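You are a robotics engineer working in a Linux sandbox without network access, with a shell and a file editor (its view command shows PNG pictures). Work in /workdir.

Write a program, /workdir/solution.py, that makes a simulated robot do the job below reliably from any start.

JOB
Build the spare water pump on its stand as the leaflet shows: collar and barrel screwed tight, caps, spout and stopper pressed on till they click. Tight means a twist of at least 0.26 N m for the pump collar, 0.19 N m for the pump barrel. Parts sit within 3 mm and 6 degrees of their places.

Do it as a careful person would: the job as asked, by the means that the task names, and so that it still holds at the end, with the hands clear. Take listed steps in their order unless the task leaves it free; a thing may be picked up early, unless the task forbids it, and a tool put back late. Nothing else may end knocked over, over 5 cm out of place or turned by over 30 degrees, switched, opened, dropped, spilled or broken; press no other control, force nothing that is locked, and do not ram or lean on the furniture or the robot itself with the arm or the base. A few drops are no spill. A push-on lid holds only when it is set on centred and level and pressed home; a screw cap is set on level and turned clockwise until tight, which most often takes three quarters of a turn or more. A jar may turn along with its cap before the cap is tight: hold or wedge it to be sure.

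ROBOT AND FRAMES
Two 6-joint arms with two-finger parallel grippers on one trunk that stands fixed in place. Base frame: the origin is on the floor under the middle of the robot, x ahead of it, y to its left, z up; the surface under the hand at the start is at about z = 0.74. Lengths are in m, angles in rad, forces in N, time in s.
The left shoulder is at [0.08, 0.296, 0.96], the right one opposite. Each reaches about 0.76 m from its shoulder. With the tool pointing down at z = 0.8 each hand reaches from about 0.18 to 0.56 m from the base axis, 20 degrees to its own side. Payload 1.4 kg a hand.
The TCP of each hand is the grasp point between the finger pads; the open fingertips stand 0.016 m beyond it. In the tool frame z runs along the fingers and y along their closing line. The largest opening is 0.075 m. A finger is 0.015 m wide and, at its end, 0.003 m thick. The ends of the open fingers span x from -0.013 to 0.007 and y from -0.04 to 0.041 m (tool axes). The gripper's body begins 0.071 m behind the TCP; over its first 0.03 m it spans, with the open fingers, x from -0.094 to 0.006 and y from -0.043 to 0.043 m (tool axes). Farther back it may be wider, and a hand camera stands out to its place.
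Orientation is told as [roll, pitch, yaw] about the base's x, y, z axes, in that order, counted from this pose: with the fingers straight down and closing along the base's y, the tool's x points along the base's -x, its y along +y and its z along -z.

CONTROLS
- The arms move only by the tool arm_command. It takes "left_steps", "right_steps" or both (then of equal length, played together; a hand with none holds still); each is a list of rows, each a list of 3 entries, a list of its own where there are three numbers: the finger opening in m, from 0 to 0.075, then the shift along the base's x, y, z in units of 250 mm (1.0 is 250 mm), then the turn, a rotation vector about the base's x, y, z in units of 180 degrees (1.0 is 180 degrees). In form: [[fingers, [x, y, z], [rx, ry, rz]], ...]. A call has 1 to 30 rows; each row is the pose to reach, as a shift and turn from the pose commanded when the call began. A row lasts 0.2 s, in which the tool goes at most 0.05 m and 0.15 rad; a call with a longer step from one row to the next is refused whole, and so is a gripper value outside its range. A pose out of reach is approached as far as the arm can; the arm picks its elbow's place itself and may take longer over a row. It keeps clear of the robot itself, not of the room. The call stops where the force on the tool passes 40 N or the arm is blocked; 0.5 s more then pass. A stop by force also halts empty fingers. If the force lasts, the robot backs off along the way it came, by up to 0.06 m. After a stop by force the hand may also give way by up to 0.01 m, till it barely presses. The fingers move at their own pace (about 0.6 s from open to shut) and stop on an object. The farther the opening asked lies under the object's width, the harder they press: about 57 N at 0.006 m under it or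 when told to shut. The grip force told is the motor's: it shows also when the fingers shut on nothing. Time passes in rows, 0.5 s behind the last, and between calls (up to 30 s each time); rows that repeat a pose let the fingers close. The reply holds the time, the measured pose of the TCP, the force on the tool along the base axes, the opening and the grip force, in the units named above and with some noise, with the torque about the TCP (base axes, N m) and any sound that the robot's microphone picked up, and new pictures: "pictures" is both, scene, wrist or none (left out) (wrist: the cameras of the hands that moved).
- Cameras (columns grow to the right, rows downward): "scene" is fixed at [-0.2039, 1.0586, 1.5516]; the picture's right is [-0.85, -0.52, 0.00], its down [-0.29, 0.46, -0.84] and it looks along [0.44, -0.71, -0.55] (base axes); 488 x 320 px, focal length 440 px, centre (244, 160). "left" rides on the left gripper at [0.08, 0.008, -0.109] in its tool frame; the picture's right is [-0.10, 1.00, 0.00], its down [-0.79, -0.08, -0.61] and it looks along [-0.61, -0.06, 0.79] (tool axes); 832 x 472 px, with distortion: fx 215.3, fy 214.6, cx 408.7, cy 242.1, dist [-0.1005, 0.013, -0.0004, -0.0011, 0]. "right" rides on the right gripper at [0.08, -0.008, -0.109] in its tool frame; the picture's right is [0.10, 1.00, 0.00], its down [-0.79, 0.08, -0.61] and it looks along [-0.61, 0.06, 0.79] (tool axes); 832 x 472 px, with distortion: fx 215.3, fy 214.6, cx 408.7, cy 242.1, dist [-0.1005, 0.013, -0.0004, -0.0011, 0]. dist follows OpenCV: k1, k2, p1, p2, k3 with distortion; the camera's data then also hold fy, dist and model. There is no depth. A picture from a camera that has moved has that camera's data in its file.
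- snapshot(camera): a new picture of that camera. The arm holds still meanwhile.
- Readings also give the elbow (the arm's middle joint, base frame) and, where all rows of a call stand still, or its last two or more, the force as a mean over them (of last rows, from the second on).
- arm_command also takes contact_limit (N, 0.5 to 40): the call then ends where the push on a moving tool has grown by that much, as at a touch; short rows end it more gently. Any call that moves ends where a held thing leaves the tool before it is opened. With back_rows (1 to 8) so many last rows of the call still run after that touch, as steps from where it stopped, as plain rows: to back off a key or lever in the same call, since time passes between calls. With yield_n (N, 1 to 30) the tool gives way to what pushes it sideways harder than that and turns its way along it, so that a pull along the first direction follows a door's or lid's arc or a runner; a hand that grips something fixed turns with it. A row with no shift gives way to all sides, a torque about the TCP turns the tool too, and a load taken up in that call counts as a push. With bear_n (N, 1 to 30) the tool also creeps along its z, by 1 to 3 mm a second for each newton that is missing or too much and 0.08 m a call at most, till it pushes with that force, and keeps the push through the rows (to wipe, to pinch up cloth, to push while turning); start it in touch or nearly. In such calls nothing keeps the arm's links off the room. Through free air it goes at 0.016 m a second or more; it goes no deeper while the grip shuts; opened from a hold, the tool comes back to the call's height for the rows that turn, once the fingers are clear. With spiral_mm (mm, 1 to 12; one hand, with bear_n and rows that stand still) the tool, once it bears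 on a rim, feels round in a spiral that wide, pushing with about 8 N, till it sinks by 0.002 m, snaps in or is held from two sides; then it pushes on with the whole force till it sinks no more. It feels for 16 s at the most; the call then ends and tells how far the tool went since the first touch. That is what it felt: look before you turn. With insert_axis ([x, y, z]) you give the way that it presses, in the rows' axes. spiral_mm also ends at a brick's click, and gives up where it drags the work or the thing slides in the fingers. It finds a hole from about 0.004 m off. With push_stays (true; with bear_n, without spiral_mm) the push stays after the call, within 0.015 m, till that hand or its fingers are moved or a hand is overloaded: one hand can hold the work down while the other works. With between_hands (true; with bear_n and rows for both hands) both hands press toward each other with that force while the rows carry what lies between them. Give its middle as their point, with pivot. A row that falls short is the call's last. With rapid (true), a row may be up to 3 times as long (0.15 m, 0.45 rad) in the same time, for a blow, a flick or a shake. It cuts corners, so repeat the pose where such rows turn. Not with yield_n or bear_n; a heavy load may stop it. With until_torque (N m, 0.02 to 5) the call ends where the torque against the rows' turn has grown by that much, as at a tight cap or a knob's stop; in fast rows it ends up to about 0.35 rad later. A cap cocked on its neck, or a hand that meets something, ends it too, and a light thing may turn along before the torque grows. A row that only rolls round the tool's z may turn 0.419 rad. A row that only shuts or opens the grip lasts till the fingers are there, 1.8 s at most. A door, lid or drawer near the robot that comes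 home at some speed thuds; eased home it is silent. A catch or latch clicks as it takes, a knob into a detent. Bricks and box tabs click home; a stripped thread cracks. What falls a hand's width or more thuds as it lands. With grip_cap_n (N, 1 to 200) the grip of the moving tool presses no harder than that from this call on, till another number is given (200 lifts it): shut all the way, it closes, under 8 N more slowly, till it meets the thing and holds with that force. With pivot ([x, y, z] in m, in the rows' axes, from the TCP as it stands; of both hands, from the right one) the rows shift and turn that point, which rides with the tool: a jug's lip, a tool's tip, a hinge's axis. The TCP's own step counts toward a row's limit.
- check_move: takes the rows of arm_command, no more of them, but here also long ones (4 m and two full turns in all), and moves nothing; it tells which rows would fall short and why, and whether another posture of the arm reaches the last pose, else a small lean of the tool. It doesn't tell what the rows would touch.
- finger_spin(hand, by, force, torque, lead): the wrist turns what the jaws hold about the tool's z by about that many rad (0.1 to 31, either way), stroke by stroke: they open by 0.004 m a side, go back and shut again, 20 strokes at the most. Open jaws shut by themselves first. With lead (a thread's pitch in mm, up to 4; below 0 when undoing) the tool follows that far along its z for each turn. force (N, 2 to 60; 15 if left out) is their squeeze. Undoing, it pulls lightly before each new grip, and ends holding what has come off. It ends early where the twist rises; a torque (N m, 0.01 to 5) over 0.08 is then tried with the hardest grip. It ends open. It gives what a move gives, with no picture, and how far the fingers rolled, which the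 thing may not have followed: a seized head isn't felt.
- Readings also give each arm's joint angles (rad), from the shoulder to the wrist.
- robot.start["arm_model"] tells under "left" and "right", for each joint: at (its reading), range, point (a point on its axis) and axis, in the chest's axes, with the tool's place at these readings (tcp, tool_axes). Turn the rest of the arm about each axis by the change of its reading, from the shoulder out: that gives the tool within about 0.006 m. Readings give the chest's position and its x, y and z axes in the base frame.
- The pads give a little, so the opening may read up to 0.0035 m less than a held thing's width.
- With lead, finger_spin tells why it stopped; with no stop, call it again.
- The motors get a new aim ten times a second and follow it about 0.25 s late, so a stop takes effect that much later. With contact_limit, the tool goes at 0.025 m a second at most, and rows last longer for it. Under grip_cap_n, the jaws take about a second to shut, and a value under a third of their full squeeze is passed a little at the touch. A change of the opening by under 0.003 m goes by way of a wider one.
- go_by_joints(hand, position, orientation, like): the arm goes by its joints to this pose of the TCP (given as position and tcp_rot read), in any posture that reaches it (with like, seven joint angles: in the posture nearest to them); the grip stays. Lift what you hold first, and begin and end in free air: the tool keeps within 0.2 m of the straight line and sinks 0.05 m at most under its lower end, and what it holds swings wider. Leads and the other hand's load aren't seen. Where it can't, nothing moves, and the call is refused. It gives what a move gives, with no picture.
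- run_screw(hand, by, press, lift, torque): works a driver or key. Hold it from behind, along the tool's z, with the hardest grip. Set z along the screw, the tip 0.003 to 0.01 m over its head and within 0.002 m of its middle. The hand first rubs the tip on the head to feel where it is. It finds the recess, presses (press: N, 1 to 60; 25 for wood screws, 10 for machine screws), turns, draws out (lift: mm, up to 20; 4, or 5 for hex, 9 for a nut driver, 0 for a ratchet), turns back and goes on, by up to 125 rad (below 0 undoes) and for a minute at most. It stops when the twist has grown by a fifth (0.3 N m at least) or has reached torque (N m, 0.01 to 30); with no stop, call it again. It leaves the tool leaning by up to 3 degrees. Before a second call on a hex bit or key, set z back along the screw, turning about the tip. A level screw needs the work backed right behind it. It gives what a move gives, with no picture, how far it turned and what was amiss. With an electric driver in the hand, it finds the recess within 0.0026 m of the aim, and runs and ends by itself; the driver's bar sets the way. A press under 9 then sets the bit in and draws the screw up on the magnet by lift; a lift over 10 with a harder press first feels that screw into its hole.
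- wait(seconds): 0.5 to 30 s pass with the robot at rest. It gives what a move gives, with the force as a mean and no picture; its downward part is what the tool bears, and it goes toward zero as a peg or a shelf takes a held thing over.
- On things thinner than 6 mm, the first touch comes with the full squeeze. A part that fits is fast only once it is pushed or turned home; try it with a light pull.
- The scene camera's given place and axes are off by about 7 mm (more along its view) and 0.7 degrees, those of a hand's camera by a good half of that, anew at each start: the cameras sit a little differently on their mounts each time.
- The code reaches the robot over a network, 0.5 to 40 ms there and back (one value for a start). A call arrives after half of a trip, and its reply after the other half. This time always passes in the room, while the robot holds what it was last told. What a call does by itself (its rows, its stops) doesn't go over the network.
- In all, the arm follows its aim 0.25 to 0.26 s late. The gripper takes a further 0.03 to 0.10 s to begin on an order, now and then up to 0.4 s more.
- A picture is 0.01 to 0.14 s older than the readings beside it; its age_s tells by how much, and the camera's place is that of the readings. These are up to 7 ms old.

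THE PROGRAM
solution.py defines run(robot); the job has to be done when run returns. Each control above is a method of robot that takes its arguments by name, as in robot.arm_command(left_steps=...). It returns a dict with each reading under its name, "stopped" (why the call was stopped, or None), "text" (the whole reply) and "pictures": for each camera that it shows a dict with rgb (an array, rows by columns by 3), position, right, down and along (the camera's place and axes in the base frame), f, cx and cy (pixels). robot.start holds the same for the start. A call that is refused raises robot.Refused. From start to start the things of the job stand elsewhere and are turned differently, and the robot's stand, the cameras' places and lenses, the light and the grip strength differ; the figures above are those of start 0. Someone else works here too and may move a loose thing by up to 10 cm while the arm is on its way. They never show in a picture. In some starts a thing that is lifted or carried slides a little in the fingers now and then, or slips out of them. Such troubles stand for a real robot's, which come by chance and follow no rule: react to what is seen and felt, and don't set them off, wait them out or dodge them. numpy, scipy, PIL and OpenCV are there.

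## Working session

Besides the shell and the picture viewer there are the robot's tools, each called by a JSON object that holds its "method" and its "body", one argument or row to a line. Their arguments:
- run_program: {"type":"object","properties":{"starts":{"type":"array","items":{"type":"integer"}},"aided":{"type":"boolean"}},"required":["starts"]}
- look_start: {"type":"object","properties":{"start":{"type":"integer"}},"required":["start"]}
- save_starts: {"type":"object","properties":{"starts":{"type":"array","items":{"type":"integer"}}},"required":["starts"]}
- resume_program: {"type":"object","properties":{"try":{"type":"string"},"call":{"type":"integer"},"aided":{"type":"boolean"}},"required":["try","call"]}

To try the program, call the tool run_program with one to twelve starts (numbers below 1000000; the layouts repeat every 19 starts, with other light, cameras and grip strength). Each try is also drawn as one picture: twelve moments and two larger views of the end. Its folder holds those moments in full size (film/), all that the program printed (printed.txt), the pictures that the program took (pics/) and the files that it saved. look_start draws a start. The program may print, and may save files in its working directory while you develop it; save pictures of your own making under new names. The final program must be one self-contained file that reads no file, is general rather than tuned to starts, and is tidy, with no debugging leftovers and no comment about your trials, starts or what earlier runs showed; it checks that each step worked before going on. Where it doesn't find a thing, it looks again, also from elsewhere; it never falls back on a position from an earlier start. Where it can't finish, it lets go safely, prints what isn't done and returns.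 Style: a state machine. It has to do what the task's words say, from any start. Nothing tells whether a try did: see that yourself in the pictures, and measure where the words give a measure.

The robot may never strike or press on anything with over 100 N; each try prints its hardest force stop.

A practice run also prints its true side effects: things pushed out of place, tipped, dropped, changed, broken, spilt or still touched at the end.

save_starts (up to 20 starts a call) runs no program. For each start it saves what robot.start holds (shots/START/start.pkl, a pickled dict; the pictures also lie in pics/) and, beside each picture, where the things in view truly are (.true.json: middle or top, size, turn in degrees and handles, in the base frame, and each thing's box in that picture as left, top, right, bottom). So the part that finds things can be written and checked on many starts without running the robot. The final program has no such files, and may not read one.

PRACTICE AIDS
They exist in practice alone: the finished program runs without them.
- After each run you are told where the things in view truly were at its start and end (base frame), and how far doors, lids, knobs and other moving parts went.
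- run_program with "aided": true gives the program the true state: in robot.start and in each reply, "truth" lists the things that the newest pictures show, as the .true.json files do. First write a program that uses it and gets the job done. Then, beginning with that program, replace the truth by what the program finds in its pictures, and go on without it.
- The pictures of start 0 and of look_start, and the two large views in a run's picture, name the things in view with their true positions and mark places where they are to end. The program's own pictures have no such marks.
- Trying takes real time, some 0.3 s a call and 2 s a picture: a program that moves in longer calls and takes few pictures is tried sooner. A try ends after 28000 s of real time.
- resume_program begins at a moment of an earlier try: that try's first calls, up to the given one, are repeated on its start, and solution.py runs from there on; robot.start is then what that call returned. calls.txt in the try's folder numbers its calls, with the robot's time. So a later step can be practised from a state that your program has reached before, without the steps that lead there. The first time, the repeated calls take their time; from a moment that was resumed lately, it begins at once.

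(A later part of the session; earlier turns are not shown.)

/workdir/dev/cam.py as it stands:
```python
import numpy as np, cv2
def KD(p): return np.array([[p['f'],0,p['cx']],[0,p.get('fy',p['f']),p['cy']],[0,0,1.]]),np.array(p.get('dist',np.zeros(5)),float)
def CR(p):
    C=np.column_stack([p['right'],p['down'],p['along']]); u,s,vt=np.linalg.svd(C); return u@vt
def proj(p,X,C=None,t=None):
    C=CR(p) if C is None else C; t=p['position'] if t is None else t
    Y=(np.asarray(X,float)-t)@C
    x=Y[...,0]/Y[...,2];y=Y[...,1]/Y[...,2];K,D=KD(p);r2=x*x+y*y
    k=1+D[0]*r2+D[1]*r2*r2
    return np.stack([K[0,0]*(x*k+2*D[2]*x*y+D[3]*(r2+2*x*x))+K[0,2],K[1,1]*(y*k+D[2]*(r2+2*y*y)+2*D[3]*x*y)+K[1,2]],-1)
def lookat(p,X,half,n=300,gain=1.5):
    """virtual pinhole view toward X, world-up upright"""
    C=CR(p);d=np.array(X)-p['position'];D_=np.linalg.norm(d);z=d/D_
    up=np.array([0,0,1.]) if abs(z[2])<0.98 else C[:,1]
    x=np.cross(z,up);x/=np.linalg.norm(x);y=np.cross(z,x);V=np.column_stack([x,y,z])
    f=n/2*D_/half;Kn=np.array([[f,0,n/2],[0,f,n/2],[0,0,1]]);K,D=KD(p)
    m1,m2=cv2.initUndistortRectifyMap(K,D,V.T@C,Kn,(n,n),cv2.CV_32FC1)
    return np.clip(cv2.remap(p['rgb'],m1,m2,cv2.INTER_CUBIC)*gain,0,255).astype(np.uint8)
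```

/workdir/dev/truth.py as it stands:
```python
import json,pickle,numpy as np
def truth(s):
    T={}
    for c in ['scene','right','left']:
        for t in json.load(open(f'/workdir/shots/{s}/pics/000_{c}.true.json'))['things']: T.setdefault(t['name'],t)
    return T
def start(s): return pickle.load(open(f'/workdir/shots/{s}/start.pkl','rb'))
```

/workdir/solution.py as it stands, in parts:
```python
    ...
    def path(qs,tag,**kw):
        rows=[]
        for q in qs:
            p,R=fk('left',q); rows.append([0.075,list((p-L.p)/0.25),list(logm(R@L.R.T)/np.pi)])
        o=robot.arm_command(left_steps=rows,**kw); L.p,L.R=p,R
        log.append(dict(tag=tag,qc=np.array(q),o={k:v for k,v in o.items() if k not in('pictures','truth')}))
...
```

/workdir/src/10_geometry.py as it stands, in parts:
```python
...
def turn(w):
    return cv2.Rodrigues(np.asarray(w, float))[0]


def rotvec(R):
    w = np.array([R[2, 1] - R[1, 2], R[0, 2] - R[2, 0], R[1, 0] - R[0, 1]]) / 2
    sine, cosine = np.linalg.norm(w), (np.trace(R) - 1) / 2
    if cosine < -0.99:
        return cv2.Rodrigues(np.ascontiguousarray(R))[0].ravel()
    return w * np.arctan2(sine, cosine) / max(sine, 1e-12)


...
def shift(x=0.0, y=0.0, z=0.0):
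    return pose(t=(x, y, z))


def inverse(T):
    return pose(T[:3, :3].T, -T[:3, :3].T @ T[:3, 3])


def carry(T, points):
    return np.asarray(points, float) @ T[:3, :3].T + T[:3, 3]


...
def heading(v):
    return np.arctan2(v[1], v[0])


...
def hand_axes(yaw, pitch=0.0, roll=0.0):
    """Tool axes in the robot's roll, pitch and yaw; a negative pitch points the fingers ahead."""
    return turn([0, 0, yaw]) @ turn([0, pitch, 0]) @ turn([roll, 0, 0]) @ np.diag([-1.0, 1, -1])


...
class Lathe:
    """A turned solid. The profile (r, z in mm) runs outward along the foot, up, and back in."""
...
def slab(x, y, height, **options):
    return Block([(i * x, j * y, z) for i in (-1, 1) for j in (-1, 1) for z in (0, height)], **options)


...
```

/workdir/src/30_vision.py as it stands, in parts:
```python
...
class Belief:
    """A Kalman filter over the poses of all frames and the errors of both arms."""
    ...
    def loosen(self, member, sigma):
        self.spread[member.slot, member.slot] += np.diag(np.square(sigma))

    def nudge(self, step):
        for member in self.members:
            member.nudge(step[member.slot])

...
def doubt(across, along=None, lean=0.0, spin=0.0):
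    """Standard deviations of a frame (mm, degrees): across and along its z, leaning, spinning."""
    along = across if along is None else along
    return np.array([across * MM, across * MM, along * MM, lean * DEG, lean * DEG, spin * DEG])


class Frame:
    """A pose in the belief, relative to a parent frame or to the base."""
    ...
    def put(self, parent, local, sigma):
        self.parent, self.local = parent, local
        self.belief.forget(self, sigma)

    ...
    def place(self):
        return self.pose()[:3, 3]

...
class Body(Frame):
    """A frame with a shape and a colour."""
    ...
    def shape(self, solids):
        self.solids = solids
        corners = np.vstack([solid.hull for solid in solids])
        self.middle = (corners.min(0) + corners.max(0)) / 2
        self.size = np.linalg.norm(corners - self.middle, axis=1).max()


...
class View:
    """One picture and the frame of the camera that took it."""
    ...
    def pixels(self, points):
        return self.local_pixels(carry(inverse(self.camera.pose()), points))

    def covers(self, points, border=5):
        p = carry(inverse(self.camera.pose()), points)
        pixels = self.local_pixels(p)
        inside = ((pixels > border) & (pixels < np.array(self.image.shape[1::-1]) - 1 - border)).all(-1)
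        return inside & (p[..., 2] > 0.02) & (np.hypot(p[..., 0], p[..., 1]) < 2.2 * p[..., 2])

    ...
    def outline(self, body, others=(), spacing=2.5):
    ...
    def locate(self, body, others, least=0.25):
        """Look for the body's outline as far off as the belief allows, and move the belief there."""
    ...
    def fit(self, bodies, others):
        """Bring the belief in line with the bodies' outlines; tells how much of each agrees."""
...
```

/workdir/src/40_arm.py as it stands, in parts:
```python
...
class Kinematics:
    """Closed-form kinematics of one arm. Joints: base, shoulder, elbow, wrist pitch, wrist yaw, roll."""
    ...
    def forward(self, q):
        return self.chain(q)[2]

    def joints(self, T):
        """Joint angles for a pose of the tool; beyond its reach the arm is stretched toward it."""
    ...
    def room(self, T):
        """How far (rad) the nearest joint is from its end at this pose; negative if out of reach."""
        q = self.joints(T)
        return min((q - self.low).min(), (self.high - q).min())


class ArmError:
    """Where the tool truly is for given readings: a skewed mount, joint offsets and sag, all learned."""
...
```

View /workdir/start0/pics/000_scene.png

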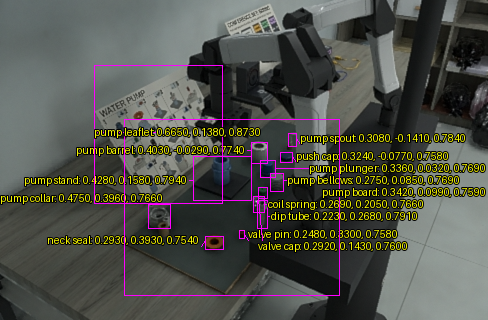

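View /workdir/start0/pics/000_left.png

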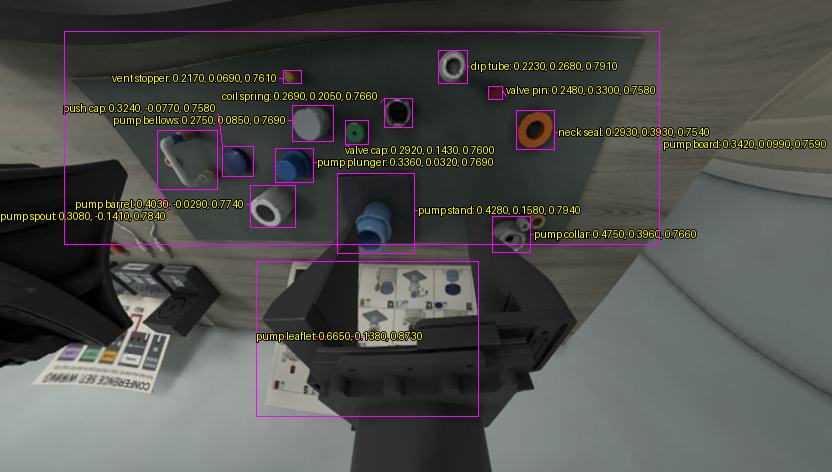

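```bash
cd /workdir; cat tab.py; python3 -c "
import sys; sys.path.insert(0,'dev')
from truth import *
for k,t in truth(0).items(): print(k,{a:b for a,b in t.items() if a not in('name','box')})
"; ls v runs/006_start0 runs/006_start0/pics runs/008_start0/pics
```

```text
import json,pickle,numpy as np
from collections import defaultdict
A=defaultdict(list)
for s in range(19):
    T={}
    for c in ['scene','right','left']:
        for t in json.load(open(f'shots/{s}/pics/000_{c}.true.json'))['things']:
            T.setdefault(t['name'],t); T[t['name']].setdefault('seen','')
            if 'box' in t: T[t['name']]['seen']+=c[0]
    st=pickle.load(open(f'shots/{s}/start.pkl','rb'))
    print('== start',s,st['left_position'],st['right_position'],st['left_tcp_rot'],st['right_tcp_rot'],st['chest position'],st['pictures']['left']['f'],st['pictures']['right']['f'])
    for n,t in T.items(): A[n].append((s,t))
for n,l in A.items():
    print(n,l[0][1].get('size'),len(l))
    if n.startswith(('pump','neck','dip','valve','coil','push','vent')):
        print('   ','; '.join('%d:%.3f,%.3f,%.3f,%d%s'%(s,*t['centre'][:2],t['foot_top_z'][0],t['yaw'],'' if not t['tilt'] else ' T%s'%t['tilt']) for s,t in l))
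    else: print('   ',l[0])
pump stand {'centre': [0.428, 0.158, 0.794], 'size': [0.14, 0.12, 0.09], 'yaw': -179.0, 'tilt': 0, 'foot_top_z': [0.749, 0.839]}
neck seal {'centre': [0.293, 0.393, 0.754], 'size': [0.047, 0.047, 0.011], 'yaw': 64.0, 'tilt': 0, 'foot_top_z': [0.749, 0.76]}
dip tube {'centre': [0.223, 0.268, 0.791], 'size': [0.027, 0.027, 0.084], 'yaw': 111.0, 'tilt': 0, 'foot_top_z': [0.749, 0.833]}
valve pin {'centre': [0.248, 0.33, 0.758], 'size': [0.013, 0.013, 0.018], 'yaw': 155.0, 'tilt': 0, 'foot_top_z': [0.749, 0.767]}
coil spring {'centre': [0.269, 0.205, 0.766], 'size': [0.033, 0.033, 0.035], 'yaw': -142.0, 'tilt': 0, 'foot_top_z': [0.749, 0.784]}
pump bellows {'centre': [0.275, 0.085, 0.769], 'size': [0.04, 0.04, 0.04], 'yaw': -76.0, 'tilt': 0, 'foot_top_z': [0.749, 0.789]}
pump plunger {'centre': [0.336, 0.032, 0.769], 'size': [0.047, 0.047, 0.04], 'yaw': 179.0, 'tilt': 0, 'foot_top_z': [0.749, 0.789]}
pump collar {'centre': [0.475, 0.396, 0.766], 'size': [0.057, 0.093, 0.034], 'yaw': -108.0, 'tilt': 0, 'foot_top_z': [0.749, 0.783]}
valve cap {'centre': [0.292, 0.143, 0.76], 'size': [0.027, 0.027, 0.023], 'yaw': 155.0, 'tilt': 0, 'foot_top_z': [0.749, 0.772]}
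pump barrel {'centre': [0.403, -0.029, 0.774], 'size': [0.055, 0.055, 0.05], 'yaw': -94.0, 'tilt': 0, 'foot_top_z': [0.749, 0.799]}
push cap {'centre': [0.324, -0.077, 0.758], 'size': [0.043, 0.043, 0.018], 'yaw': -34.0, 'tilt': 0, 'foot_top_z': [0.749, 0.766]}
pump spout {'centre': [0.308, -0.141, 0.784], 'size': [0.016, 0.085, 0.065], 'yaw': -90.0, 'tilt': 0, 'foot_top_z': [0.752, 0.817]}
vent stopper {'centre': [0.217, 0.069, 0.761], 'size': [0.014, 0.014, 0.024], 'yaw': 55.0, 'tilt': 0, 'foot_top_z': [0.749, 0.773]}
pump board {'centre': [0.342, 0.099, 0.759], 'size': [0.82, 0.32, 0.039], 'yaw': -90.0, 'tilt': 0, 'foot_top_z': [0.74, 0.779]}
pump leaflet {'centre': [0.665, 0.138, 0.873], 'size': [0.42, 0.193, 0.265], 'yaw': -90.0, 'tilt': 0, 'foot_top_z': [0.74, 1.005]}
runs/006_start0:
calls.txt
film
film.png
log.pkl
pics
printed.txt
solution.py

runs/006_start0/pics:
000_left.json
000_left.png
000_right.json
000_right.png
000_scene.json
000_scene.png
004_left.json
004_left.png
007_left.json
007_left.png
009_left.json
009_left.png
013_left.json
013_left.png
017_left.json
017_left.png
020_left.json
020_left.png
024_left.json
024_left.png
028_left.json
028_left.png
032_left.json
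032_left.png
035_left.json
035_left.png
039_left.json
039_left.png
043_left.json
043_left.png
046_left.json
046_left.png
051_left.json
051_left.png
054_left.json
054_left.png
058_left.json
058_left.png
061_left.json
061_left.png
065_left.json
065_left.png
069_left.json
069_left.png
072_left.json
072_left.png
076_left.json
076_left.png
080_left.json
080_left.png
083_left.json
083_left.png
088_left.json
088_left.png
091_left.json
091_left.png
095_left.json
095_left.png
098_left.json
098_left.png
102_left.json
102_left.png
106_left.json
106_left.png
109_left.json
109_left.png
113_left.json
113_left.png
116_left.json
116_left.png
120_left.json
120_left.png
123_left.json
123_left.png
130_right.json
130_right.png
133_right.json
133_right.png
136_right.json
136_right.png
140_right.json
140_right.png
144_right.json
144_right.png
147_right.json
147_right.png
150_right.json
150_right.png
154_right.json
154_right.png
157_right.json
157_right.png
161_right.json
161_right.png
164_right.json
164_right.png
168_right.json
168_right.png
171_right.json
171_right.png
174_right.json
174_right.png
177_right.json
177_right.png
181_right.json
181_right.png
184_right.json
184_right.png
188_right.json
188_right.png
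191_right.json
191_right.png
194_right.json
194_right.png
198_right.json
198_right.png
201_right.json
201_right.png
204_right.json
204_right.png
207_right.json
207_right.png
209_right.json
209_right.png
212_right.json
212_right.png
216_right.json
216_right.png

runs/008_start0/pics:
000_left.json
000_left.png
000_right.json
000_right.png
000_scene.json
000_scene.png
005_left.json
005_left.png
008_left.json
008_left.png
012_left.json
012_left.png
016_left.json
016_left.png
020_left.json
020_left.png
023_left.json
023_left.png
027_left.json
027_left.png
031_left.json
031_left.png
034_left.json
034_left.png
038_left.json
038_left.png
045_right.json
045_right.png
048_right.json
048_right.png
052_right.json
052_right.png
056_right.json
056_right.png
060_right.json
060_right.png
063_right.json
063_right.png
067_right.json
067_right.png
071_right.json
071_right.png
074_right.json
074_right.png
078_right.json
078_right.png
082_right.json
082_right.png
085_right.json
085_right.png

v:
a.png
p0.png
p1.png
p2.png
scenes.png
```

```bash
cd /workdir; python3 - <<'E'
import pickle,sys,numpy as np
sys.path.insert(0,'dev')
L=pickle.load(open('runs/006_start0/log.pkl','rb'))
print(len(L),L[0].keys())
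print([(l['name'],l['side']) for l in L])
print(L[0]['text'][:1500])
print({k:v for k,v in L[0]['pictures']['left'].items() if k!='rgb'})
L=pickle.load(open('runs/008_start0/log.pkl','rb'))
print([(l['name'],l['side']) for l in L])
E
cat runs/008_start0/solution.py; cat dev/cal3.py
```

```text
61 dict_keys(['stopped', 'text', 'time_s', 'left_position', 'left_tcp_rot', 'left_contact_force', 'left_wrist_torque', 'left_finger_gap', 'left_gripper_force', 'left_joint angles', 'left_elbow', 'right_position', 'right_tcp_rot', 'right_contact_force', 'right_wrist_torque', 'right_finger_gap', 'right_gripper_force', 'right_joint angles', 'right_elbow', "left joints allow a turn about the tool's z of", 'chest position', 'chest axes', 'truth', 'pictures', 'name', 'side'])
[('pump stand', 'left'), ('pump stand', 'left'), ('pump stand', 'left'), ('pump stand', 'left'), ('pump stand', 'left'), ('pump collar', 'left'), ('pump collar', 'left'), ('pump collar', 'left'), ('pump collar', 'left'), ('neck seal', 'left'), ('neck seal', 'left'), ('neck seal', 'left'), ('neck seal', 'left'), ('neck seal', 'left'), ('dip tube', 'left'), ('dip tube', 'left'), ('dip tube', 'left'), ('dip tube', 'left'), ('dip tube', 'left'), ('valve pin', 'left'), ('valve pin', 'left'), ('valve pin', 'left'), ('valve pin', 'left'), ('valve pin', 'left'), ('coil spring', 'left'), ('coil spring', 'left'), ('coil spring', 'left'), ('coil spring', 'left'), ('coil spring', 'left'), ('valve cap', 'left'), ('valve cap', 'left'), ('valve cap', 'left'), ('valve cap', 'left'), ('valve cap', 'left'), ('pump barrel', 'right'), ('pump barrel', 'right'), ('pump barrel', 'right'), ('pump barrel', 'right'), ('pump plunger', 'right'), ('pump plunger', 'right'), ('pump plunger', 'right'), ('pump plunger', 'right'), ('pump bellows',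 'right'), ('pump bellows', 'right'), ('pump bellows', 'right'), ('pump bellows', 'right'), ('push cap', 'right'), ('push cap', 'right'), ('push cap', 'right'), ('push cap', 'right'), ('push cap', 'right'), ('pump spout', 'right'), ('pump spout', 'right'), ('pump spout', 'right'), ('pump spout', 'right'), ('pump spout', 'right'), ('vent stopper', 'right'), ('vent stopper', 'right'), ('vent stopper', 'right'), ('vent stopper', 'right'), ('vent stopper', 'right')]
time_s: 5.7
left_position: [0.4282, 0.1563, 0.8804]
left_tcp_rot: [-0.01, -0.017, -0.359]
left_contact_force: [1.7, -1.0, 2.1]
left_wrist_torque: [0.02, 0.11, 0.08]
left_finger_gap: 0.0752
left_gripper_force: 0.0
left_joint angles: [0.367, 0.682, 0.0, 1.302, 1.14, 1.56, 0.007]
left_elbow: [0.2357, 0.2306, 1.1645]
right_position: [0.1947, -0.4495, 0.9813]
right_tcp_rot: [-0.011, 0.018, -0.002]
right_contact_force: [-2.0, 1.2, -1.0]
right_wrist_torque: [-0.07, 0.07, 0.0]
right_finger_gap: 0.0749
right_gripper_force: 0.0
right_joint angles: [-0.682, -0.141, 0.0, 1.957, 1.335, 1.59, -0.681]
right_elbow: [0.0511, -0.289, 1.2183]
left joints allow a turn about the tool's z of: [2.094, -2.094]
chest position: [-0.0001, -0.0001, 0.9601]
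chest axes: [[1.0, 0.0, 0.0], [0.0, 1.0, 0.0], [0.0, 0.0, 1.0]]
{'position': array([0.3548, 0.1939, 0.9872]), 'right': array([ 0.4418,  0.897 , -0.0087]), 'down': array([ 0.7023, -0.3398,  0.6256]), 'along': array([ 0.5582, -0.2825, -0.7801]), 'f': 215.3, 'cx': 408.7, 'cy': 242.1, 'fy': 214.6, 'dist': array([-0.1005,  0.013 , -0.0004, -0.0011,  0.    ]), 'model': 'radial', 'age_s': 0.036}
[('pump stand', 'left'), ('pump stand', 'left'), ('pump collar', 'left'), ('pump collar', 'left'), ('dip tube', 'left'), ('dip tube', 'left'), ('coil spring', 'left'), ('coil spring', 'left'), ('valve cap', 'left'), ('valve cap', 'left'), ('pump barrel', 'right'), ('pump barrel', 'right'), ('pump plunger', 'right'), ('pump plunger', 'right'), ('pump bellows', 'right'), ('pump bellows', 'right'), ('push cap', 'right'), ('push cap', 'right'), ('pump spout', 'right'), ('pump spout', 'right'), ('vent stopper', 'right'), ('vent stopper', 'right')]
import sys,pickle; sys.path.insert(0,'/workdir/dev')
from basic import *
def run(robot):
    L=Arm(robot,'left'); Rr=Arm(robot,'right')
    T={t['name']:t for t in robot.start['truth']}
    Rr.go([0.2,-0.45,0.98],R0)
    log=[]
    def shots(A,names):
        for n in names:
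            c=np.array(T[n]['centre']); top=T[n]['foot_top_z'][1]
            a=np.arctan2(c[1]-0.3*SG[A.side],c[0]-0.06)
            for pitch,dy,back in ((-0.6,0.5,0.0),(-0.6,-0.5,0.0)):
                R=rpy([0,pitch,a+dy]); 
                p=np.array([c[0]+0.03*np.cos(a+dy),c[1]+0.03*np.sin(a+dy),max(top+0.035,0.80)])
                if margin(A.side,p,R)<0.03 or margin(A.side,[p[0],p[1],0.92],R)<0.03: continue
                A.go([A.p[0],A.p[1],0.92],A.R,quiet=True)
                A.go([p[0],p[1],0.92],R,quiet=True)
                o=A.go(p,R,pictures='wrist',quiet=True)
                if o: log.append(dict(o,name=n,side=A.side))
    shots(L,['pump stand','pump collar','dip tube','coil spring','valve cap'])
    L.go([L.p[0],L.p[1],0.95],L.R);L.go([0.2,0.45,0.98],R0)
    shots(Rr,['pump barrel','pump plunger','pump bellows','push cap','pump spout','vent stopper'])
    pickle.dump(log,open('log.pkl','wb'))
from fitter import *
import pickle
from scipy.optimize import least_squares
np.set_printoptions(precision=2,suppress=True,linewidth=200)
D=pickle.load(open('cal2.pkl','rb'))
def chain(side,q):
    s=SG[side]; a=-s*q[0]
    e=np.array([np.cos(a),np.sin(a),0]);n=np.array([-np.sin(a),np.cos(a),0]);z=np.array([0,0,1.])
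    d=lambda t:np.sin(t)*e+np.cos(t)*z
    P1=np.array([0.06,0.3*s,0.96]);P2=P1+0.02*e;P3=P2+L1*d(q[1]);P4=P3+L2*d(q[1]+q[2]-OFF)
    phi=q[1]+q[2]+q[3];u=d(phi);W=P4+L3*u
    p,R=fk(side,q)
    return [P1,P2,P3,P4,W,W],[z,n,n,n,d(phi+np.pi/2),R[:,2]],p,R
def basis(v,mode):
    pts,ax,p,R=chain(v['side'],v['q']);c=v['T0'][:3,3];C=v['T0'][:3,:3]
    J=[np.r_[np.cross(a,c-o),a] for o,a in zip(pts,ax)]
    cols=list(J)
    for e in C.T: cols.append(np.r_[e,0,0,0])
    for e in C.T: cols.append(np.r_[0,0,0,e])
    if mode>=1:
        com=pts[4]+0.07*R[:,2]
        masses=[(1,(pts[1]+pts[2])/2,1.5),(2,(pts[2]+pts[3])/2,1.0),(3,pts[4],0.5),(5,com+0.01*R[:,0],0.9)]
        for j in (1,2,3,4):
            tau=sum(np.cross(x-pts[j],[0,0,-9.8*m])@ax[j] for k,x,m in masses if k>=j)
            cols.append(J[j]*tau*0.3)
    if mode>=2:
        for e in np.eye(3): cols.append(np.r_[e,0,0,0])
        for e in np.eye(3)[:2]: cols.append(np.r_[np.cross(e,c-pts[0]),e])
    if mode>=3:
        for j in range(6): cols.append(J[j]*(v['q'][j]-[0.4,0.4,1.9,0.7,1.57,0][j]))
    return np.array(cols).T
for side in SG:
  for mode in (0,1,2,3):
    V=[(i,v) for i,v in enumerate(D['V']) if v['side']==side and i not in(5,6,7,8,63,64,82,60)]
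    A=np.array([basis(v,mode) for i,v in V]);y=np.array([np.r_[v['T'][:3,3]-v['T0'][:3,3],logm(v['T'][:3,:3]@v['T0'][:3,:3].T)] for i,v in V])
    w=1/np.array([0.0005]*3+[0.002]*3);n=A.shape[2];pr=np.r_[[0.05]*6,[0.004]*3,[0.007]*3,[0.05]*(n-12)]
    x=np.linalg.lstsq(np.vstack([(A*w[:,None]).reshape(-1,n),np.diag(1/pr)]),np.r_[(y*w).ravel(),np.zeros(n)],rcond=None)[0]
    r=y-A@x
    print(side,mode,'rms mm',r[:,:3].std(0)*1000,'deg',np.degrees(r[:,3:].std(0)),'| off',np.degrees(x[:6]),'cam',x[6:9]*1000,np.degrees(x[9:12]),x[12:]*100)
    if mode==1:
        for (i,v),rr in list(zip(V,r))[:25]: print('   ',i,rr[:3]*1000,np.degrees(rr[3:]),v['q'])
```

```bash
cd /workdir; cat > src/20_parts.py <<'E'


# ---------------------------------------------------------------- the kit

LIGHT = (0.33, 0.33, 0.33)


def cup(radius, height, hole=0.0, floor=0.0, chamfer=1.2):
    """A round part with a chamfered top, and a hole that goes down to `floor`."""
    inside = [(hole, height), (hole, floor), (0, floor)] if hole else [(0, height)]
    outside = [(0, 0), (radius, 0), (radius, height - chamfer), (radius - chamfer, height)]
    return [(hole, 0)] + outside[1:] + inside[:1] if hole and not floor else outside + inside


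SHAPES = {
    "stand": ([Lathe([(19, 10.5), (24, 10.5), (24, 62), (29.4, 62), (29.4, 67), (24, 67), (24, 88.8), (22.8, 90), (19, 90)]),
               slab(70, 60, 10.5, tint=(-0.33, -0.33, -0.33))], (-0.5, 0.1, 0.7)),
    "seal": ([Lathe([(12.7, 0), (18, 0), (18, 8), (23.6, 8), (23.6, 11), (12.7, 11)])], (0.8, 0.0, -0.7)),
    "tube": ([Lathe([(0, 0), (7.5, 0), (7.5, 70), (13.6, 70), (13.6, 72), (10.5, 72), (10.5, 84), (7.2, 84), (7.2, 74), (0, 74)])], LIGHT),
    "pin": ([Lathe(cup(6.45, 18, chamfer=0.8))], (0.9, -0.5, -0.4)),
    "spring": ([Lathe(cup(16.3, 35, 14.5, chamfer=0.6))], LIGHT),
    "bellows": ([Lathe(cup(20, 40, chamfer=1.6))], LIGHT),
    "plunger": ([Lathe([(0, 0), (23.5, 0), (23.5, 8.5), (16.8, 8.5), (16.8, 39), (15.8, 40), (0, 40)])], (-0.7, 0.0, 0.8)),
    "collar": ([Lathe([(24, 0), (28.5, 0), (28.5, 20), (24.5, 20), (24.5, 30), (22, 30), (22, 19), (7.8, 19), (7.8, 16), (24, 16)]),
                Lathe(cup(8.3, 21, 5.4, 2, 0.8), shift(0, -39.5 * MM, 12.6 * MM)),
                Lathe(cup(6.5, 17, 4, 2, 0.8), shift(0, 38.7 * MM, 17 * MM))], LIGHT),
    "valve cap": ([Lathe(cup(13.5, 23, 2.5, 13, 1.3))], (-0.7, 0.9, -0.2)),
    "barrel": ([Lathe([(25, 0), (27.5, 0), (27.5, 48.6), (26.1, 50), (17.3, 50), (17.3, 47), (25, 47)])], LIGHT),
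    "push cap": ([Lathe(cup(21.5, 17.5, chamfer=3))], (-0.6, -0.4, 1.0)),
    "stopper": ([Lathe([(0, 0), (3.4, 0), (3.4, 8.5), (6.9, 8.5), (6.9, 22.8), (5.7, 24), (0, 24)])], (0.5, 0.4, -0.9)),
}
E
cat > src/50_hand.py <<'E'


class Arm:
    """One arm: its frames in the belief, and its moves. Poses given to it are true poses of the tool."""

    OPEN = 0.075
    SHAKE = np.array([0.006, 0.02, -0.02, 0.018, 0.016, 0.012])

    def __init__(self, cell, side):
        start = cell.robot.start
        self.cell, self.side, self.opening = cell, side, self.OPEN
        self.kinematics = Kinematics(start["arm_model"][side], start["chest position"])
        self.error = ArmError(cell.belief, self.kinematics)
        self.tool = Frame(cell.belief, self.error)
        self.read = np.eye(4)
        self.note(start)
        self.aim = self.read
        picture = start["pictures"][side]
        axes = turn(rotvec(np.column_stack([picture[key] for key in ("right", "down", "along")])))
        self.camera = Frame(cell.belief, self.tool, inverse(self.read) @ pose(axes, picture["position"]),
                            doubt(3, 3, 0.35, 0.35))

    def note(self, reply):
        roll, pitch, yaw = reply[self.side + "_tcp_rot"]
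        read = pose(hand_axes(yaw, pitch, roll), reply[self.side + "_position"])
        change = inverse(self.read) @ read
        moved = np.linalg.norm(change[:3, 3]) / 0.1 + np.linalg.norm(rotvec(change[:3, :3])) / 0.5
        self.read = read
        self.error.note(read)
        self.gap = reply[self.side + "_finger_gap"]
        self.force = np.array(reply[self.side + "_contact_force"])
        self.torque = np.array(reply[self.side + "_wrist_torque"])
        if moved > 0.01:
            self.cell.belief.fade(self.tool, np.exp(-moved), doubt(0.6, 0.6, 0.1, 0.15))

    def pose(self):
        return self.tool.pose()

    def reading_for(self, true):
        return self.error.reading_for(true @ inverse(self.tool.local))

    def call(self, aims, **options):
        """Send the arm through poses as its motors read them."""
        rows = [[self.opening, list((T[:3, 3] - self.aim[:3, 3]) / 0.25),
                 list(rotvec(T[:3, :3] @ self.aim[:3, :3].T) / np.pi)] for T in aims]
        reply = self.cell.note(self.cell.robot.arm_command(**{self.side + "_steps": rows}, **options))
        self.aim = self.read if reply["stopped"] else aims[-1]
        return reply

    def route(self, start, goal, stride=0.045):
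        """Rows that swing round the arm's base from one pose to another."""
        base, q = self.kinematics.base, [self.kinematics.joints(T) for T in (start, goal)]
        polar = [np.array([heading(p), np.hypot(p[0], p[1]), p[2]]) for T in (start, goal) for p in [T[:3, 3] - base]]

        def between(share):
            bearing, radius, height = polar[0] + share * (polar[1] - polar[0])
            return pose(self.kinematics.forward(q[0] + share * (q[1] - q[0]))[:3, :3],
                        base + [radius * np.cos(bearing), radius * np.sin(bearing), height])

        fine = [between(share) for share in np.linspace(0, 1, 9)]
        count = max(max(np.linalg.norm(step[:3, 3]) / stride, np.linalg.norm(rotvec(step[:3, :3])) / 0.135)
                    for a, b in zip(fine, fine[1:]) for step in [inverse(a) @ b])
        return [between(share) for share in np.linspace(0, 1, int(8 * count) + 2)[1:-1]] + [goal]

    def line(self, start, goal, stride=0.045):
        step, spin = goal[:3, 3] - start[:3, 3], rotvec(goal[:3, :3] @ start[:3, :3].T)
        count = int(max(np.linalg.norm(step) / stride, np.linalg.norm(spin) / 0.135)) + 1
        return [pose(turn(spin * k / count) @ start[:3, :3], start[:3, 3] + step * k / count)
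                for k in range(1, count + 1)]

    def follow(self, aims, **options):
        for first in range(0, len(aims), 20):
            reply = self.call(aims[first:first + 20], **options)
            if reply["stopped"]:
                break
        return reply

    def travel(self, *goals):
        aims = [self.aim]
        for goal in goals:
            aims += self.route(aims[-1], self.reading_for(goal))
        return self.follow(aims[1:])

    def shaken(self, aim, strength=1.0):
        """Rows that rock all joints about a pose, ever less, so that friction leaves them in the middle."""
        q = self.kinematics.joints(aim)
        return [self.kinematics.forward(q + strength * self.SHAKE * (-1) ** (i // 2) * (1 - i // 2 / 6))
                for i in range(12)] + [aim]

    def settle(self, goal, within=0.7 * MM, tries=3):
        for attempt in range(tries):
            wanted = self.reading_for(goal)
            if attempt and np.linalg.norm(wanted[:3, 3] - self.read[:3, 3]) < within:
                return True
            aim = wanted
            if attempt:
                aim = pose(wanted[:3, :3] @ self.read[:3, :3].T @ self.aim[:3, :3],
                           self.aim[:3, 3] + wanted[:3, 3] - self.read[:3, 3])
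            self.follow(self.line(self.aim, aim, 0.02)[:-1] + self.shaken(aim))
        return False

    def grip(self, opening, rows=4, **options):
        self.opening = opening
        return self.call([self.aim] * rows, **options)

    def look(self):
        return View(self.cell.note(self.cell.robot.snapshot(camera=self.side))["pictures"][self.side], self.camera)


class Cell:
    def __init__(self, robot):
        self.robot, self.belief = robot, Belief()
        self.arms = {side: Arm(self, side) for side in ("left", "right")}
        self.parts = {name: Body(self.belief, name, solids, tint) for name, (solids, tint) in SHAPES.items()}

    def note(self, reply):
        for arm in self.arms.values():
            if arm.side + "_position" in reply:
                arm.note(reply)
        self.reply = reply
        return reply
E
python3 - <<'E'
import re
p='/workdir/src/30_vision.py'; s=open(p).read()
s=s.replace('''    def nudge(self, step):
        for member in self.members:''','''    def fade(self, frame, share, sigma):
        """Keep only a share of what is known about a small pose error that changes as things move."""
        frame.local = pose(turn(share * rotvec(frame.local[:3, :3])), share * frame.local[:3, 3])
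        self.spread[frame.slot, :] *= share
        self.spread[:, frame.slot] *= share
        self.loosen(frame, sigma * np.sqrt(1 - share ** 2))

    def nudge(self, step):
        for member in self.members:''')
open(p,'w').write(s)
E
cat > dev/lab.py <<'E'
import glob,pickle,sys,time
for _f in sorted(glob.glob('/workdir/src/*.py')): exec(compile(open(_f).read(),_f,'exec'))
np.set_printoptions(precision=4,suppress=True,linewidth=200)
NAMES={'pump stand':'stand','neck seal':'seal','dip tube':'tube','valve pin':'pin','coil spring':'spring','pump bellows':'bellows','pump plunger':'plunger','pump collar':'collar','valve cap':'valve cap','pump barrel':'barrel','push cap':'push cap','vent stopper':'stopper','pump board':'board','pump spout':'spout'}
def true_poses(truth):
    return {NAMES[t['name']]:pose(turn([0,0,t['yaw']*DEG]),[*t['centre'][:2],t['foot_top_z'][0]]) for t in truth if t['name'] in NAMES}
class Fake:
    def __init__(s,start): s.start=start
def load_start(n): return pickle.load(open(f'/workdir/shots/{n}/start.pkl','rb'))
def draw(view,bodies,others=None,scale=3,gain=1.5,box=None):
    im=np.clip(view.image*gain,0,255).astype(np.uint8)
    O=[view.outline(b,others or bodies) for b in bodies]
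    if box is None: box=(0,0,im.shape[1],im.shape[0])
    x0,y0,x1,y1=map(int,box)
    im=cv2.warpAffine(im,np.array([[scale,0,(0.5-x0)*scale-0.5],[0,scale,(0.5-y0)*scale-0.5]],float),(int((x1-x0)*scale),int((y1-y0)*scale)),flags=cv2.INTER_CUBIC)
    for o in O:
        for p in o.pixels:
            q=((p-[x0,y0]+0.5)*scale-0.5)
            cv2.circle(im,(int(q[0]*16),int(q[1]*16)),12,(255,0,255),-1,cv2.LINE_AA,4)
    return im
def crop(view,body,bodies,size=300,half=None,gain=1.5):
    c=carry(body.pose(),body.middle);p=view.pixels(c);half=int(half or 1.15*body.size*view.focal[0]/np.linalg.norm(c-view.camera.place())+4)
    p=np.rint(p)
    return cv2.resize(draw(view,bodies,scale=size/2/half,box=(p[0]-half,p[1]-half,p[0]+half,p[1]+half),gain=gain),(size,size))
def sheet(ims,n,path='/workdir/v/a.png'):
    ims=list(ims)
    while len(ims)%n: ims.append(ims[0]*0)
    cv2.imwrite(path,np.vstack([np.hstack(ims[i:i+n]) for i in range(0,len(ims),n)])[...,::-1])
E
cat > dev/t1.py <<'E'
from lab import *
st=load_start(0); cell=Cell(Fake(st))
L=pickle.load(open('../runs/006_start0/log.pkl','rb'))
from truth import truth
TP=true_poses(truth(0).values())
for n,b in cell.parts.items(): b.put(None,TP[n],doubt(0.4,0.3,0.05,0.5))
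B=list(cell.parts.values())
ims=[]
for i,l in enumerate([dict(st,side='left',name='pump stand'),dict(st,side='right',name='pump stand')]+L[::3]):
    t=time.time()
    cell.note(l); A=cell.arms[l['side']]; v=View(l['pictures'][l['side']],A.camera)
    order=sorted(B,key=lambda b:-b.size)
    vis=[b for b in order if v.covers(b.place()) and v.pixels(b.place())[1]<215]
    T0=A.camera.pose()
    ok=[b for b in vis if v.locate(b,B)]
    ag=v.fit(ok,B)
    D=inverse(T0)@A.camera.pose()
    print(i,l['side'],len(vis),len(ok),D[:3,3]*1000,rotvec(D[:3,:3])/DEG,' '.join('%s:%.2f'%(b.name[:4],a) for b,a in ag.items()),'%.2fs'%(time.time()-t))
    if i in(0,1,10,18): ims.append(draw(v,B,scale=1.5,box=(100,0,700,280)))
sheet(ims,2)
for A in cell.arms.values(): print(A.error.values,A.camera.local[:3,3])
E
cd dev; python3 t1.py
```

```text
0 left 11 11 [-1.5886  0.3427 -1.7136] [-0.5016 -0.0989 -4.6507] stan:0.71 barr:0.90 tube:0.90 plun:0.64 bell:0.83 seal:0.95 push:0.75 spri:0.73 valv:0.84 stop:0.95 pin:0.75 0.31s
1 right 9 9 [13.8038 -9.4888 -2.8089] [-3.9587  1.7937  0.0295] tube:0.97 plun:0.75 bell:1.00 seal:0.89 push:0.79 spri:0.82 valv:0.95 stop:0.90 pin:0.85 0.19s
2 left 7 7 [ 1.3397 -1.1318  0.4139] [ 0.4138  0.3012 -0.1346] stan:0.55 coll:0.60 barr:0.95 plun:0.67 bell:0.91 push:0.55 valv:0.75 0.19s
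3 left 5 5 [ 1.3599 -0.0232 -1.3497] [-0.0141 -0.2839  0.2747] stan:0.61 tube:1.00 seal:0.87 spri:0.74 pin:1.00 0.13s
4 left 1 1 [-1.2589  0.5747 -2.6413] [0.4432 0.1403 0.0302] coll:0.62 0.05s
5 left 8 8 [1.2801 1.8174 1.8573] [ 0.15   -0.1629 -0.1768] stan:0.74 barr:0.44 tube:0.87 plun:0.53 seal:0.97 spri:0.84 valv:0.84 pin:1.00 0.21s
6 left 3 3 [1.2633 0.168  0.6956] [ 0.0962 -0.0969  0.0521] coll:0.65 seal:0.97 pin:1.00 0.09s
7 left 7 7 [-0.8663  0.2902  0.4765] [-0.0151 -0.0091 -0.0765] tube:0.83 bell:0.92 seal:0.99 spri:0.80 valv:0.75 stop:0.77 pin:1.00 0.15s
8 left 5 5 [-1.7846  0.8655 -0.2293] [-0.0141  0.2092 -0.0475] stan:0.77 tube:0.85 spri:0.80 valv:0.80 pin:0.86 0.12s
9 left 9 9 [-0.0789  0.7599  0.    ] [ 0.0628 -0.1302  0.0117] stan:0.68 barr:0.90 tube:0.94 plun:0.74 bell:0.78 seal:1.00 spri:0.78 valv:0.76 pin:1.00 0.19s
10 left 6 6 [ 0.4853 -0.1448 -0.0258] [-0.0519 -0.0887 -0.1501] tube:0.89 seal:0.99 spri:0.79 valv:0.85 stop:0.74 pin:1.00 0.12s
11 left 8 8 [ 0.005   0.1192 -0.3676] [ 0.1158 -0.1322  0.2254] stan:0.66 barr:1.00 tube:0.91 plun:0.72 bell:0.88 spri:0.70 valv:0.97 pin:1.00 0.16s
12 left 7 7 [-0.8476  0.2716  0.7225] [ 0.0775 -0.0533  0.0425] stan:0.44 coll:0.59 plun:0.57 bell:0.81 spri:0.84 valv:1.00 stop:0.89 0.16s
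13 left 6 6 [-0.3299  0.0678  0.1789] [0.0115 0.0259 0.027 ] stan:0.75 plun:0.58 bell:0.97 spri:0.96 valv:0.72 stop:0.71 0.15s
14 right 3 3 [ 9.7952 -3.086  -4.4268] [ 0.7038 -0.5229 -0.0736] barr:0.94 plun:0.71 push:0.75 0.08s
15 right 7 7 [-1.9768 -0.854  -2.0055] [ 0.3678  0.1049 -0.2883] stan:0.80 barr:0.97 tube:0.81 plun:0.76 bell:0.99 spri:0.76 valv:0.92 0.17s
16 right 4 4 [-0.7484  0.9583  0.3005] [ 0.0581 -0.0539  0.0799] barr:0.99 plun:0.72 bell:0.92 stop:0.82 0.09s
17 right 9 8 [-0.125  -1.4139 -2.1039] [ 0.1232  0.3222 -0.2196] tube:0.69 plun:0.76 bell:0.92 seal:0.90 push:0.64 spri:0.79 valv:0.89 stop:0.97 0.16s
18 right 7 7 [-0.0147  0.479   0.1228] [-0.0279 -0.0173  0.1177] barr:0.98 plun:0.87 bell:0.86 push:0.68 spri:0.63 valv:0.52 stop:0.65 0.13s
19 right 1 1 [ 0.6444  0.5611 -0.0152] [-0.0922  0.0879  0.0781] push:0.86 0.03s
20 right 2 2 [0.6645 0.3327 0.3183] [-0.0148  0.0722  0.1008] barr:0.98 push:0.76 0.05s
21 right 5 5 [ 1.6142  0.0476 -0.3479] [-0.02    0.1385  0.0554] barr:0.97 plun:0.78 bell:0.91 valv:0.88 stop:0.90 0.10s
22 right 9 8 [-0.4363 -0.6014 -0.3391] [ 0.0706  0.1347 -0.0881] tube:0.80 plun:0.63 bell:0.97 seal:0.91 push:0.73 spri:0.89 valv:0.85 stop:0.50 0.16s
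[-0.0018  0.0059 -0.0041  0.0079 -0.0233 -0.0154  0.0099 -0.0011  0.0013 -0.0578  0.0478  0.0005 -0.001   0.0068  0.0175] [ 0.0785  0.0077 -0.1112]
[-0.0196  0.0036  0.0032 -0.0033 -0.0112 -0.0016  0.0097 -0.0048 -0.0764  0.0176 -0.02    0.0004  0.0007  0.0022  0.0351] [ 0.0815 -0.0051 -0.1131]
```

```bash
cd /workdir; cat >> dev/lab.py <<'E'
def see(cell,A,bodies=None):
    v=A.look(); B=[b for b in cell.parts.values() if b.known]
    vis=[b for b in sorted(bodies or B,key=lambda b:-b.size) if v.covers(b.place()) and (bodies or v.pixels(b.place())[1]<215)]
    ok=[b for b in vis if v.locate(b,B)]
    v.agreed=v.fit(ok,B) if ok else {}
    return v
def aided(robot):
    cell=Cell(robot); TP=true_poses(robot.start['truth'])
    for n,b in cell.parts.items():
        if n in TP: b.put(None,TP[n],doubt(0.4,0.3,0.05,0.5)); b.known=True
    B=[b for b in cell.parts.values() if b.known]
    for A in cell.arms.values():
        v=View(robot.start['pictures'][A.side],A.camera)
        vis=[b for b in sorted(B,key=lambda b:-b.size) if v.covers(b.place()) and v.pixels(b.place())[1]<215]
        ok=[b for b in vis if v.locate(b,B)]
        if ok: v.fit(ok,B)
    return cell
def at(x,y,z,yaw=0,pitch=0,roll=0): return pose(hand_axes(yaw,pitch,roll),[x,y,z])
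def bearing(A,p): return heading(np.array(p[:2])-A.kinematics.base[:2])
E
cat > solution.py <<'E'
import sys; sys.path.insert(0,'/workdir/dev')
from lab import *
def run(robot):
    cell=aided(robot); L,R=cell.arms['left'],cell.arms['right']; log=[]
    def shot(A,tag):
        v=see(cell,A); log.append(dict(cell.reply,side=A.side,tag=tag,both={s:(a.read.copy(),a.gap) for s,a in cell.arms.items()}))
    R.travel(at(0.25,-0.3,0.98))
    for T in (at(0.33,0.25,0.92,0.6),at(0.4,0.15,0.92,-1.2,-0.3),at(0.42,0.1,0.92,-0.3,-0.6)):
        L.travel(T); shot(L,'cal')
    L.travel(at(0.3,0.35,0.98))
    for T in (at(0.33,-0.05,0.92,0.0),at(0.36,0.05,0.92,1.5,-0.3),at(0.42,0.0,0.92,0.8,-0.6)):
        R.travel(T); shot(R,'cal')
    G=at(0.36,-0.03,0.90,1.2,-0.75); print(R.kinematics.room(G)); R.travel(G)
    for yaw in (0.0,-0.8,-1.57,-2.2,0.8):
        G=at(0.38,0.075,0.92,yaw); print(L.kinematics.room(G))
        L.travel(G)
        for g in (0.075,0.02):
            L.grip(g); shot(R,'finger %.2f %.3f'%(yaw,g)); shot(L,'own')
    pickle.dump(log,open('log.pkl','wb'))
E
```

```text
(no output)
```

{"method": "run_program", "body": {
  "starts": [0],
  "aided": true
}}

```text
start 0: the program ran to its end; ended at 54 s after 51 calls; force stops 0; side effects: none; picture: runs/011_start0/film.png
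truly, at the start (base frame, m): pump stand middle [0.428, 0.158, 0.794], turned -179.0 degrees; neck seal middle [0.293, 0.393, 0.754], turned 64.0 degrees; dip tube middle [0.223, 0.268, 0.791], turned 111.0 degrees; valve pin middle [0.248, 0.33, 0.758], turned 155.0 degrees; coil spring middle [0.269, 0.205, 0.766], turned -142.0 degrees; pump bellows middle [0.275, 0.085, 0.769], turned -76.0 degrees; pump plunger middle [0.336, 0.032, 0.769], turned 179.0 degrees; pump collar middle [0.475, 0.396, 0.766], turned -108.0 degrees; valve cap middle [0.292, 0.143, 0.76], turned 155.0 degrees; pump barrel middle [0.403, -0.029, 0.774], turned -94.0 degrees; push cap middle [0.324, -0.077, 0.758], turned -34.0 degrees; pump spout middle [0.308, -0.141, 0.784], turned -90.0 degrees; vent stopper middle [0.217, 0.069, 0.761], turned 55.0 degrees; pump board middle [0.342, 0.099, 0.759], turned -90.0 degrees; pump leaflet middle [0.665, 0.138, 0.873], turned -90.0 degrees
truly, at the end (base frame, m): pump stand middle [0.428, 0.158, 0.794], turned -179.0 degrees; neck seal middle [0.293, 0.393, 0.754], turned 64.0 degrees; dip tube middle [0.223, 0.268, 0.791], turned 111.0 degrees; valve pin middle [0.248, 0.33, 0.758], turned 155.0 degrees; coil spring middle [0.269, 0.205, 0.766], turned -142.0 degrees; pump bellows middle [0.275, 0.085, 0.769], turned -76.0 degrees; pump plunger middle [0.336, 0.032, 0.769], turned 179.0 degrees; pump collar middle [0.475, 0.396, 0.766], turned -108.0 degrees; valve cap middle [0.292, 0.143, 0.76], turned 155.0 degrees; pump barrel middle [0.403, -0.029, 0.774], turned -94.0 degrees; push cap middle [0.324, -0.077, 0.758], turned -34.0 degrees; pump spout middle [0.308, -0.141, 0.784], turned -90.0 degrees; vent stopper middle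 [0.217, 0.069, 0.761], turned 55.0 degrees; pump board middle [0.342, 0.099, 0.759], turned -90.0 degrees; pump leaflet middle [0.665, 0.138, 0.873], turned -90.0 degrees
0.9448356598814374
0.25677835199524845
0.2377260137696804
0.2830244334495222
0.3390662518854448
0.3236365380500632
```

```bash
cd /workdir/dev; cat > t2.py <<'E'
from lab import *
from cam import lookat
L=pickle.load(open('../runs/011_start0/log.pkl','rb'))
ims=[]
for l in L:
    if l['tag'].startswith('finger'):
        T=l['both']['left'][0]
        ims.append(lookat(l['pictures']['right'],carry(T,[-0.02,0,-0.04]),0.09,n=380,gain=3))
sheet(ims[0::2]+ims[1::2],5)
own=[l for l in L if l['tag']=='own']
sheet([cv2.resize(np.clip(l['pictures']['left']['rgb'][170:420,230:600]*3.0,0,255).astype(np.uint8),None,fx=2,fy=2) for l in own[:4]],2,'/workdir/v/b.png')
E
python3 t2.py
```

```text
(no output)
```

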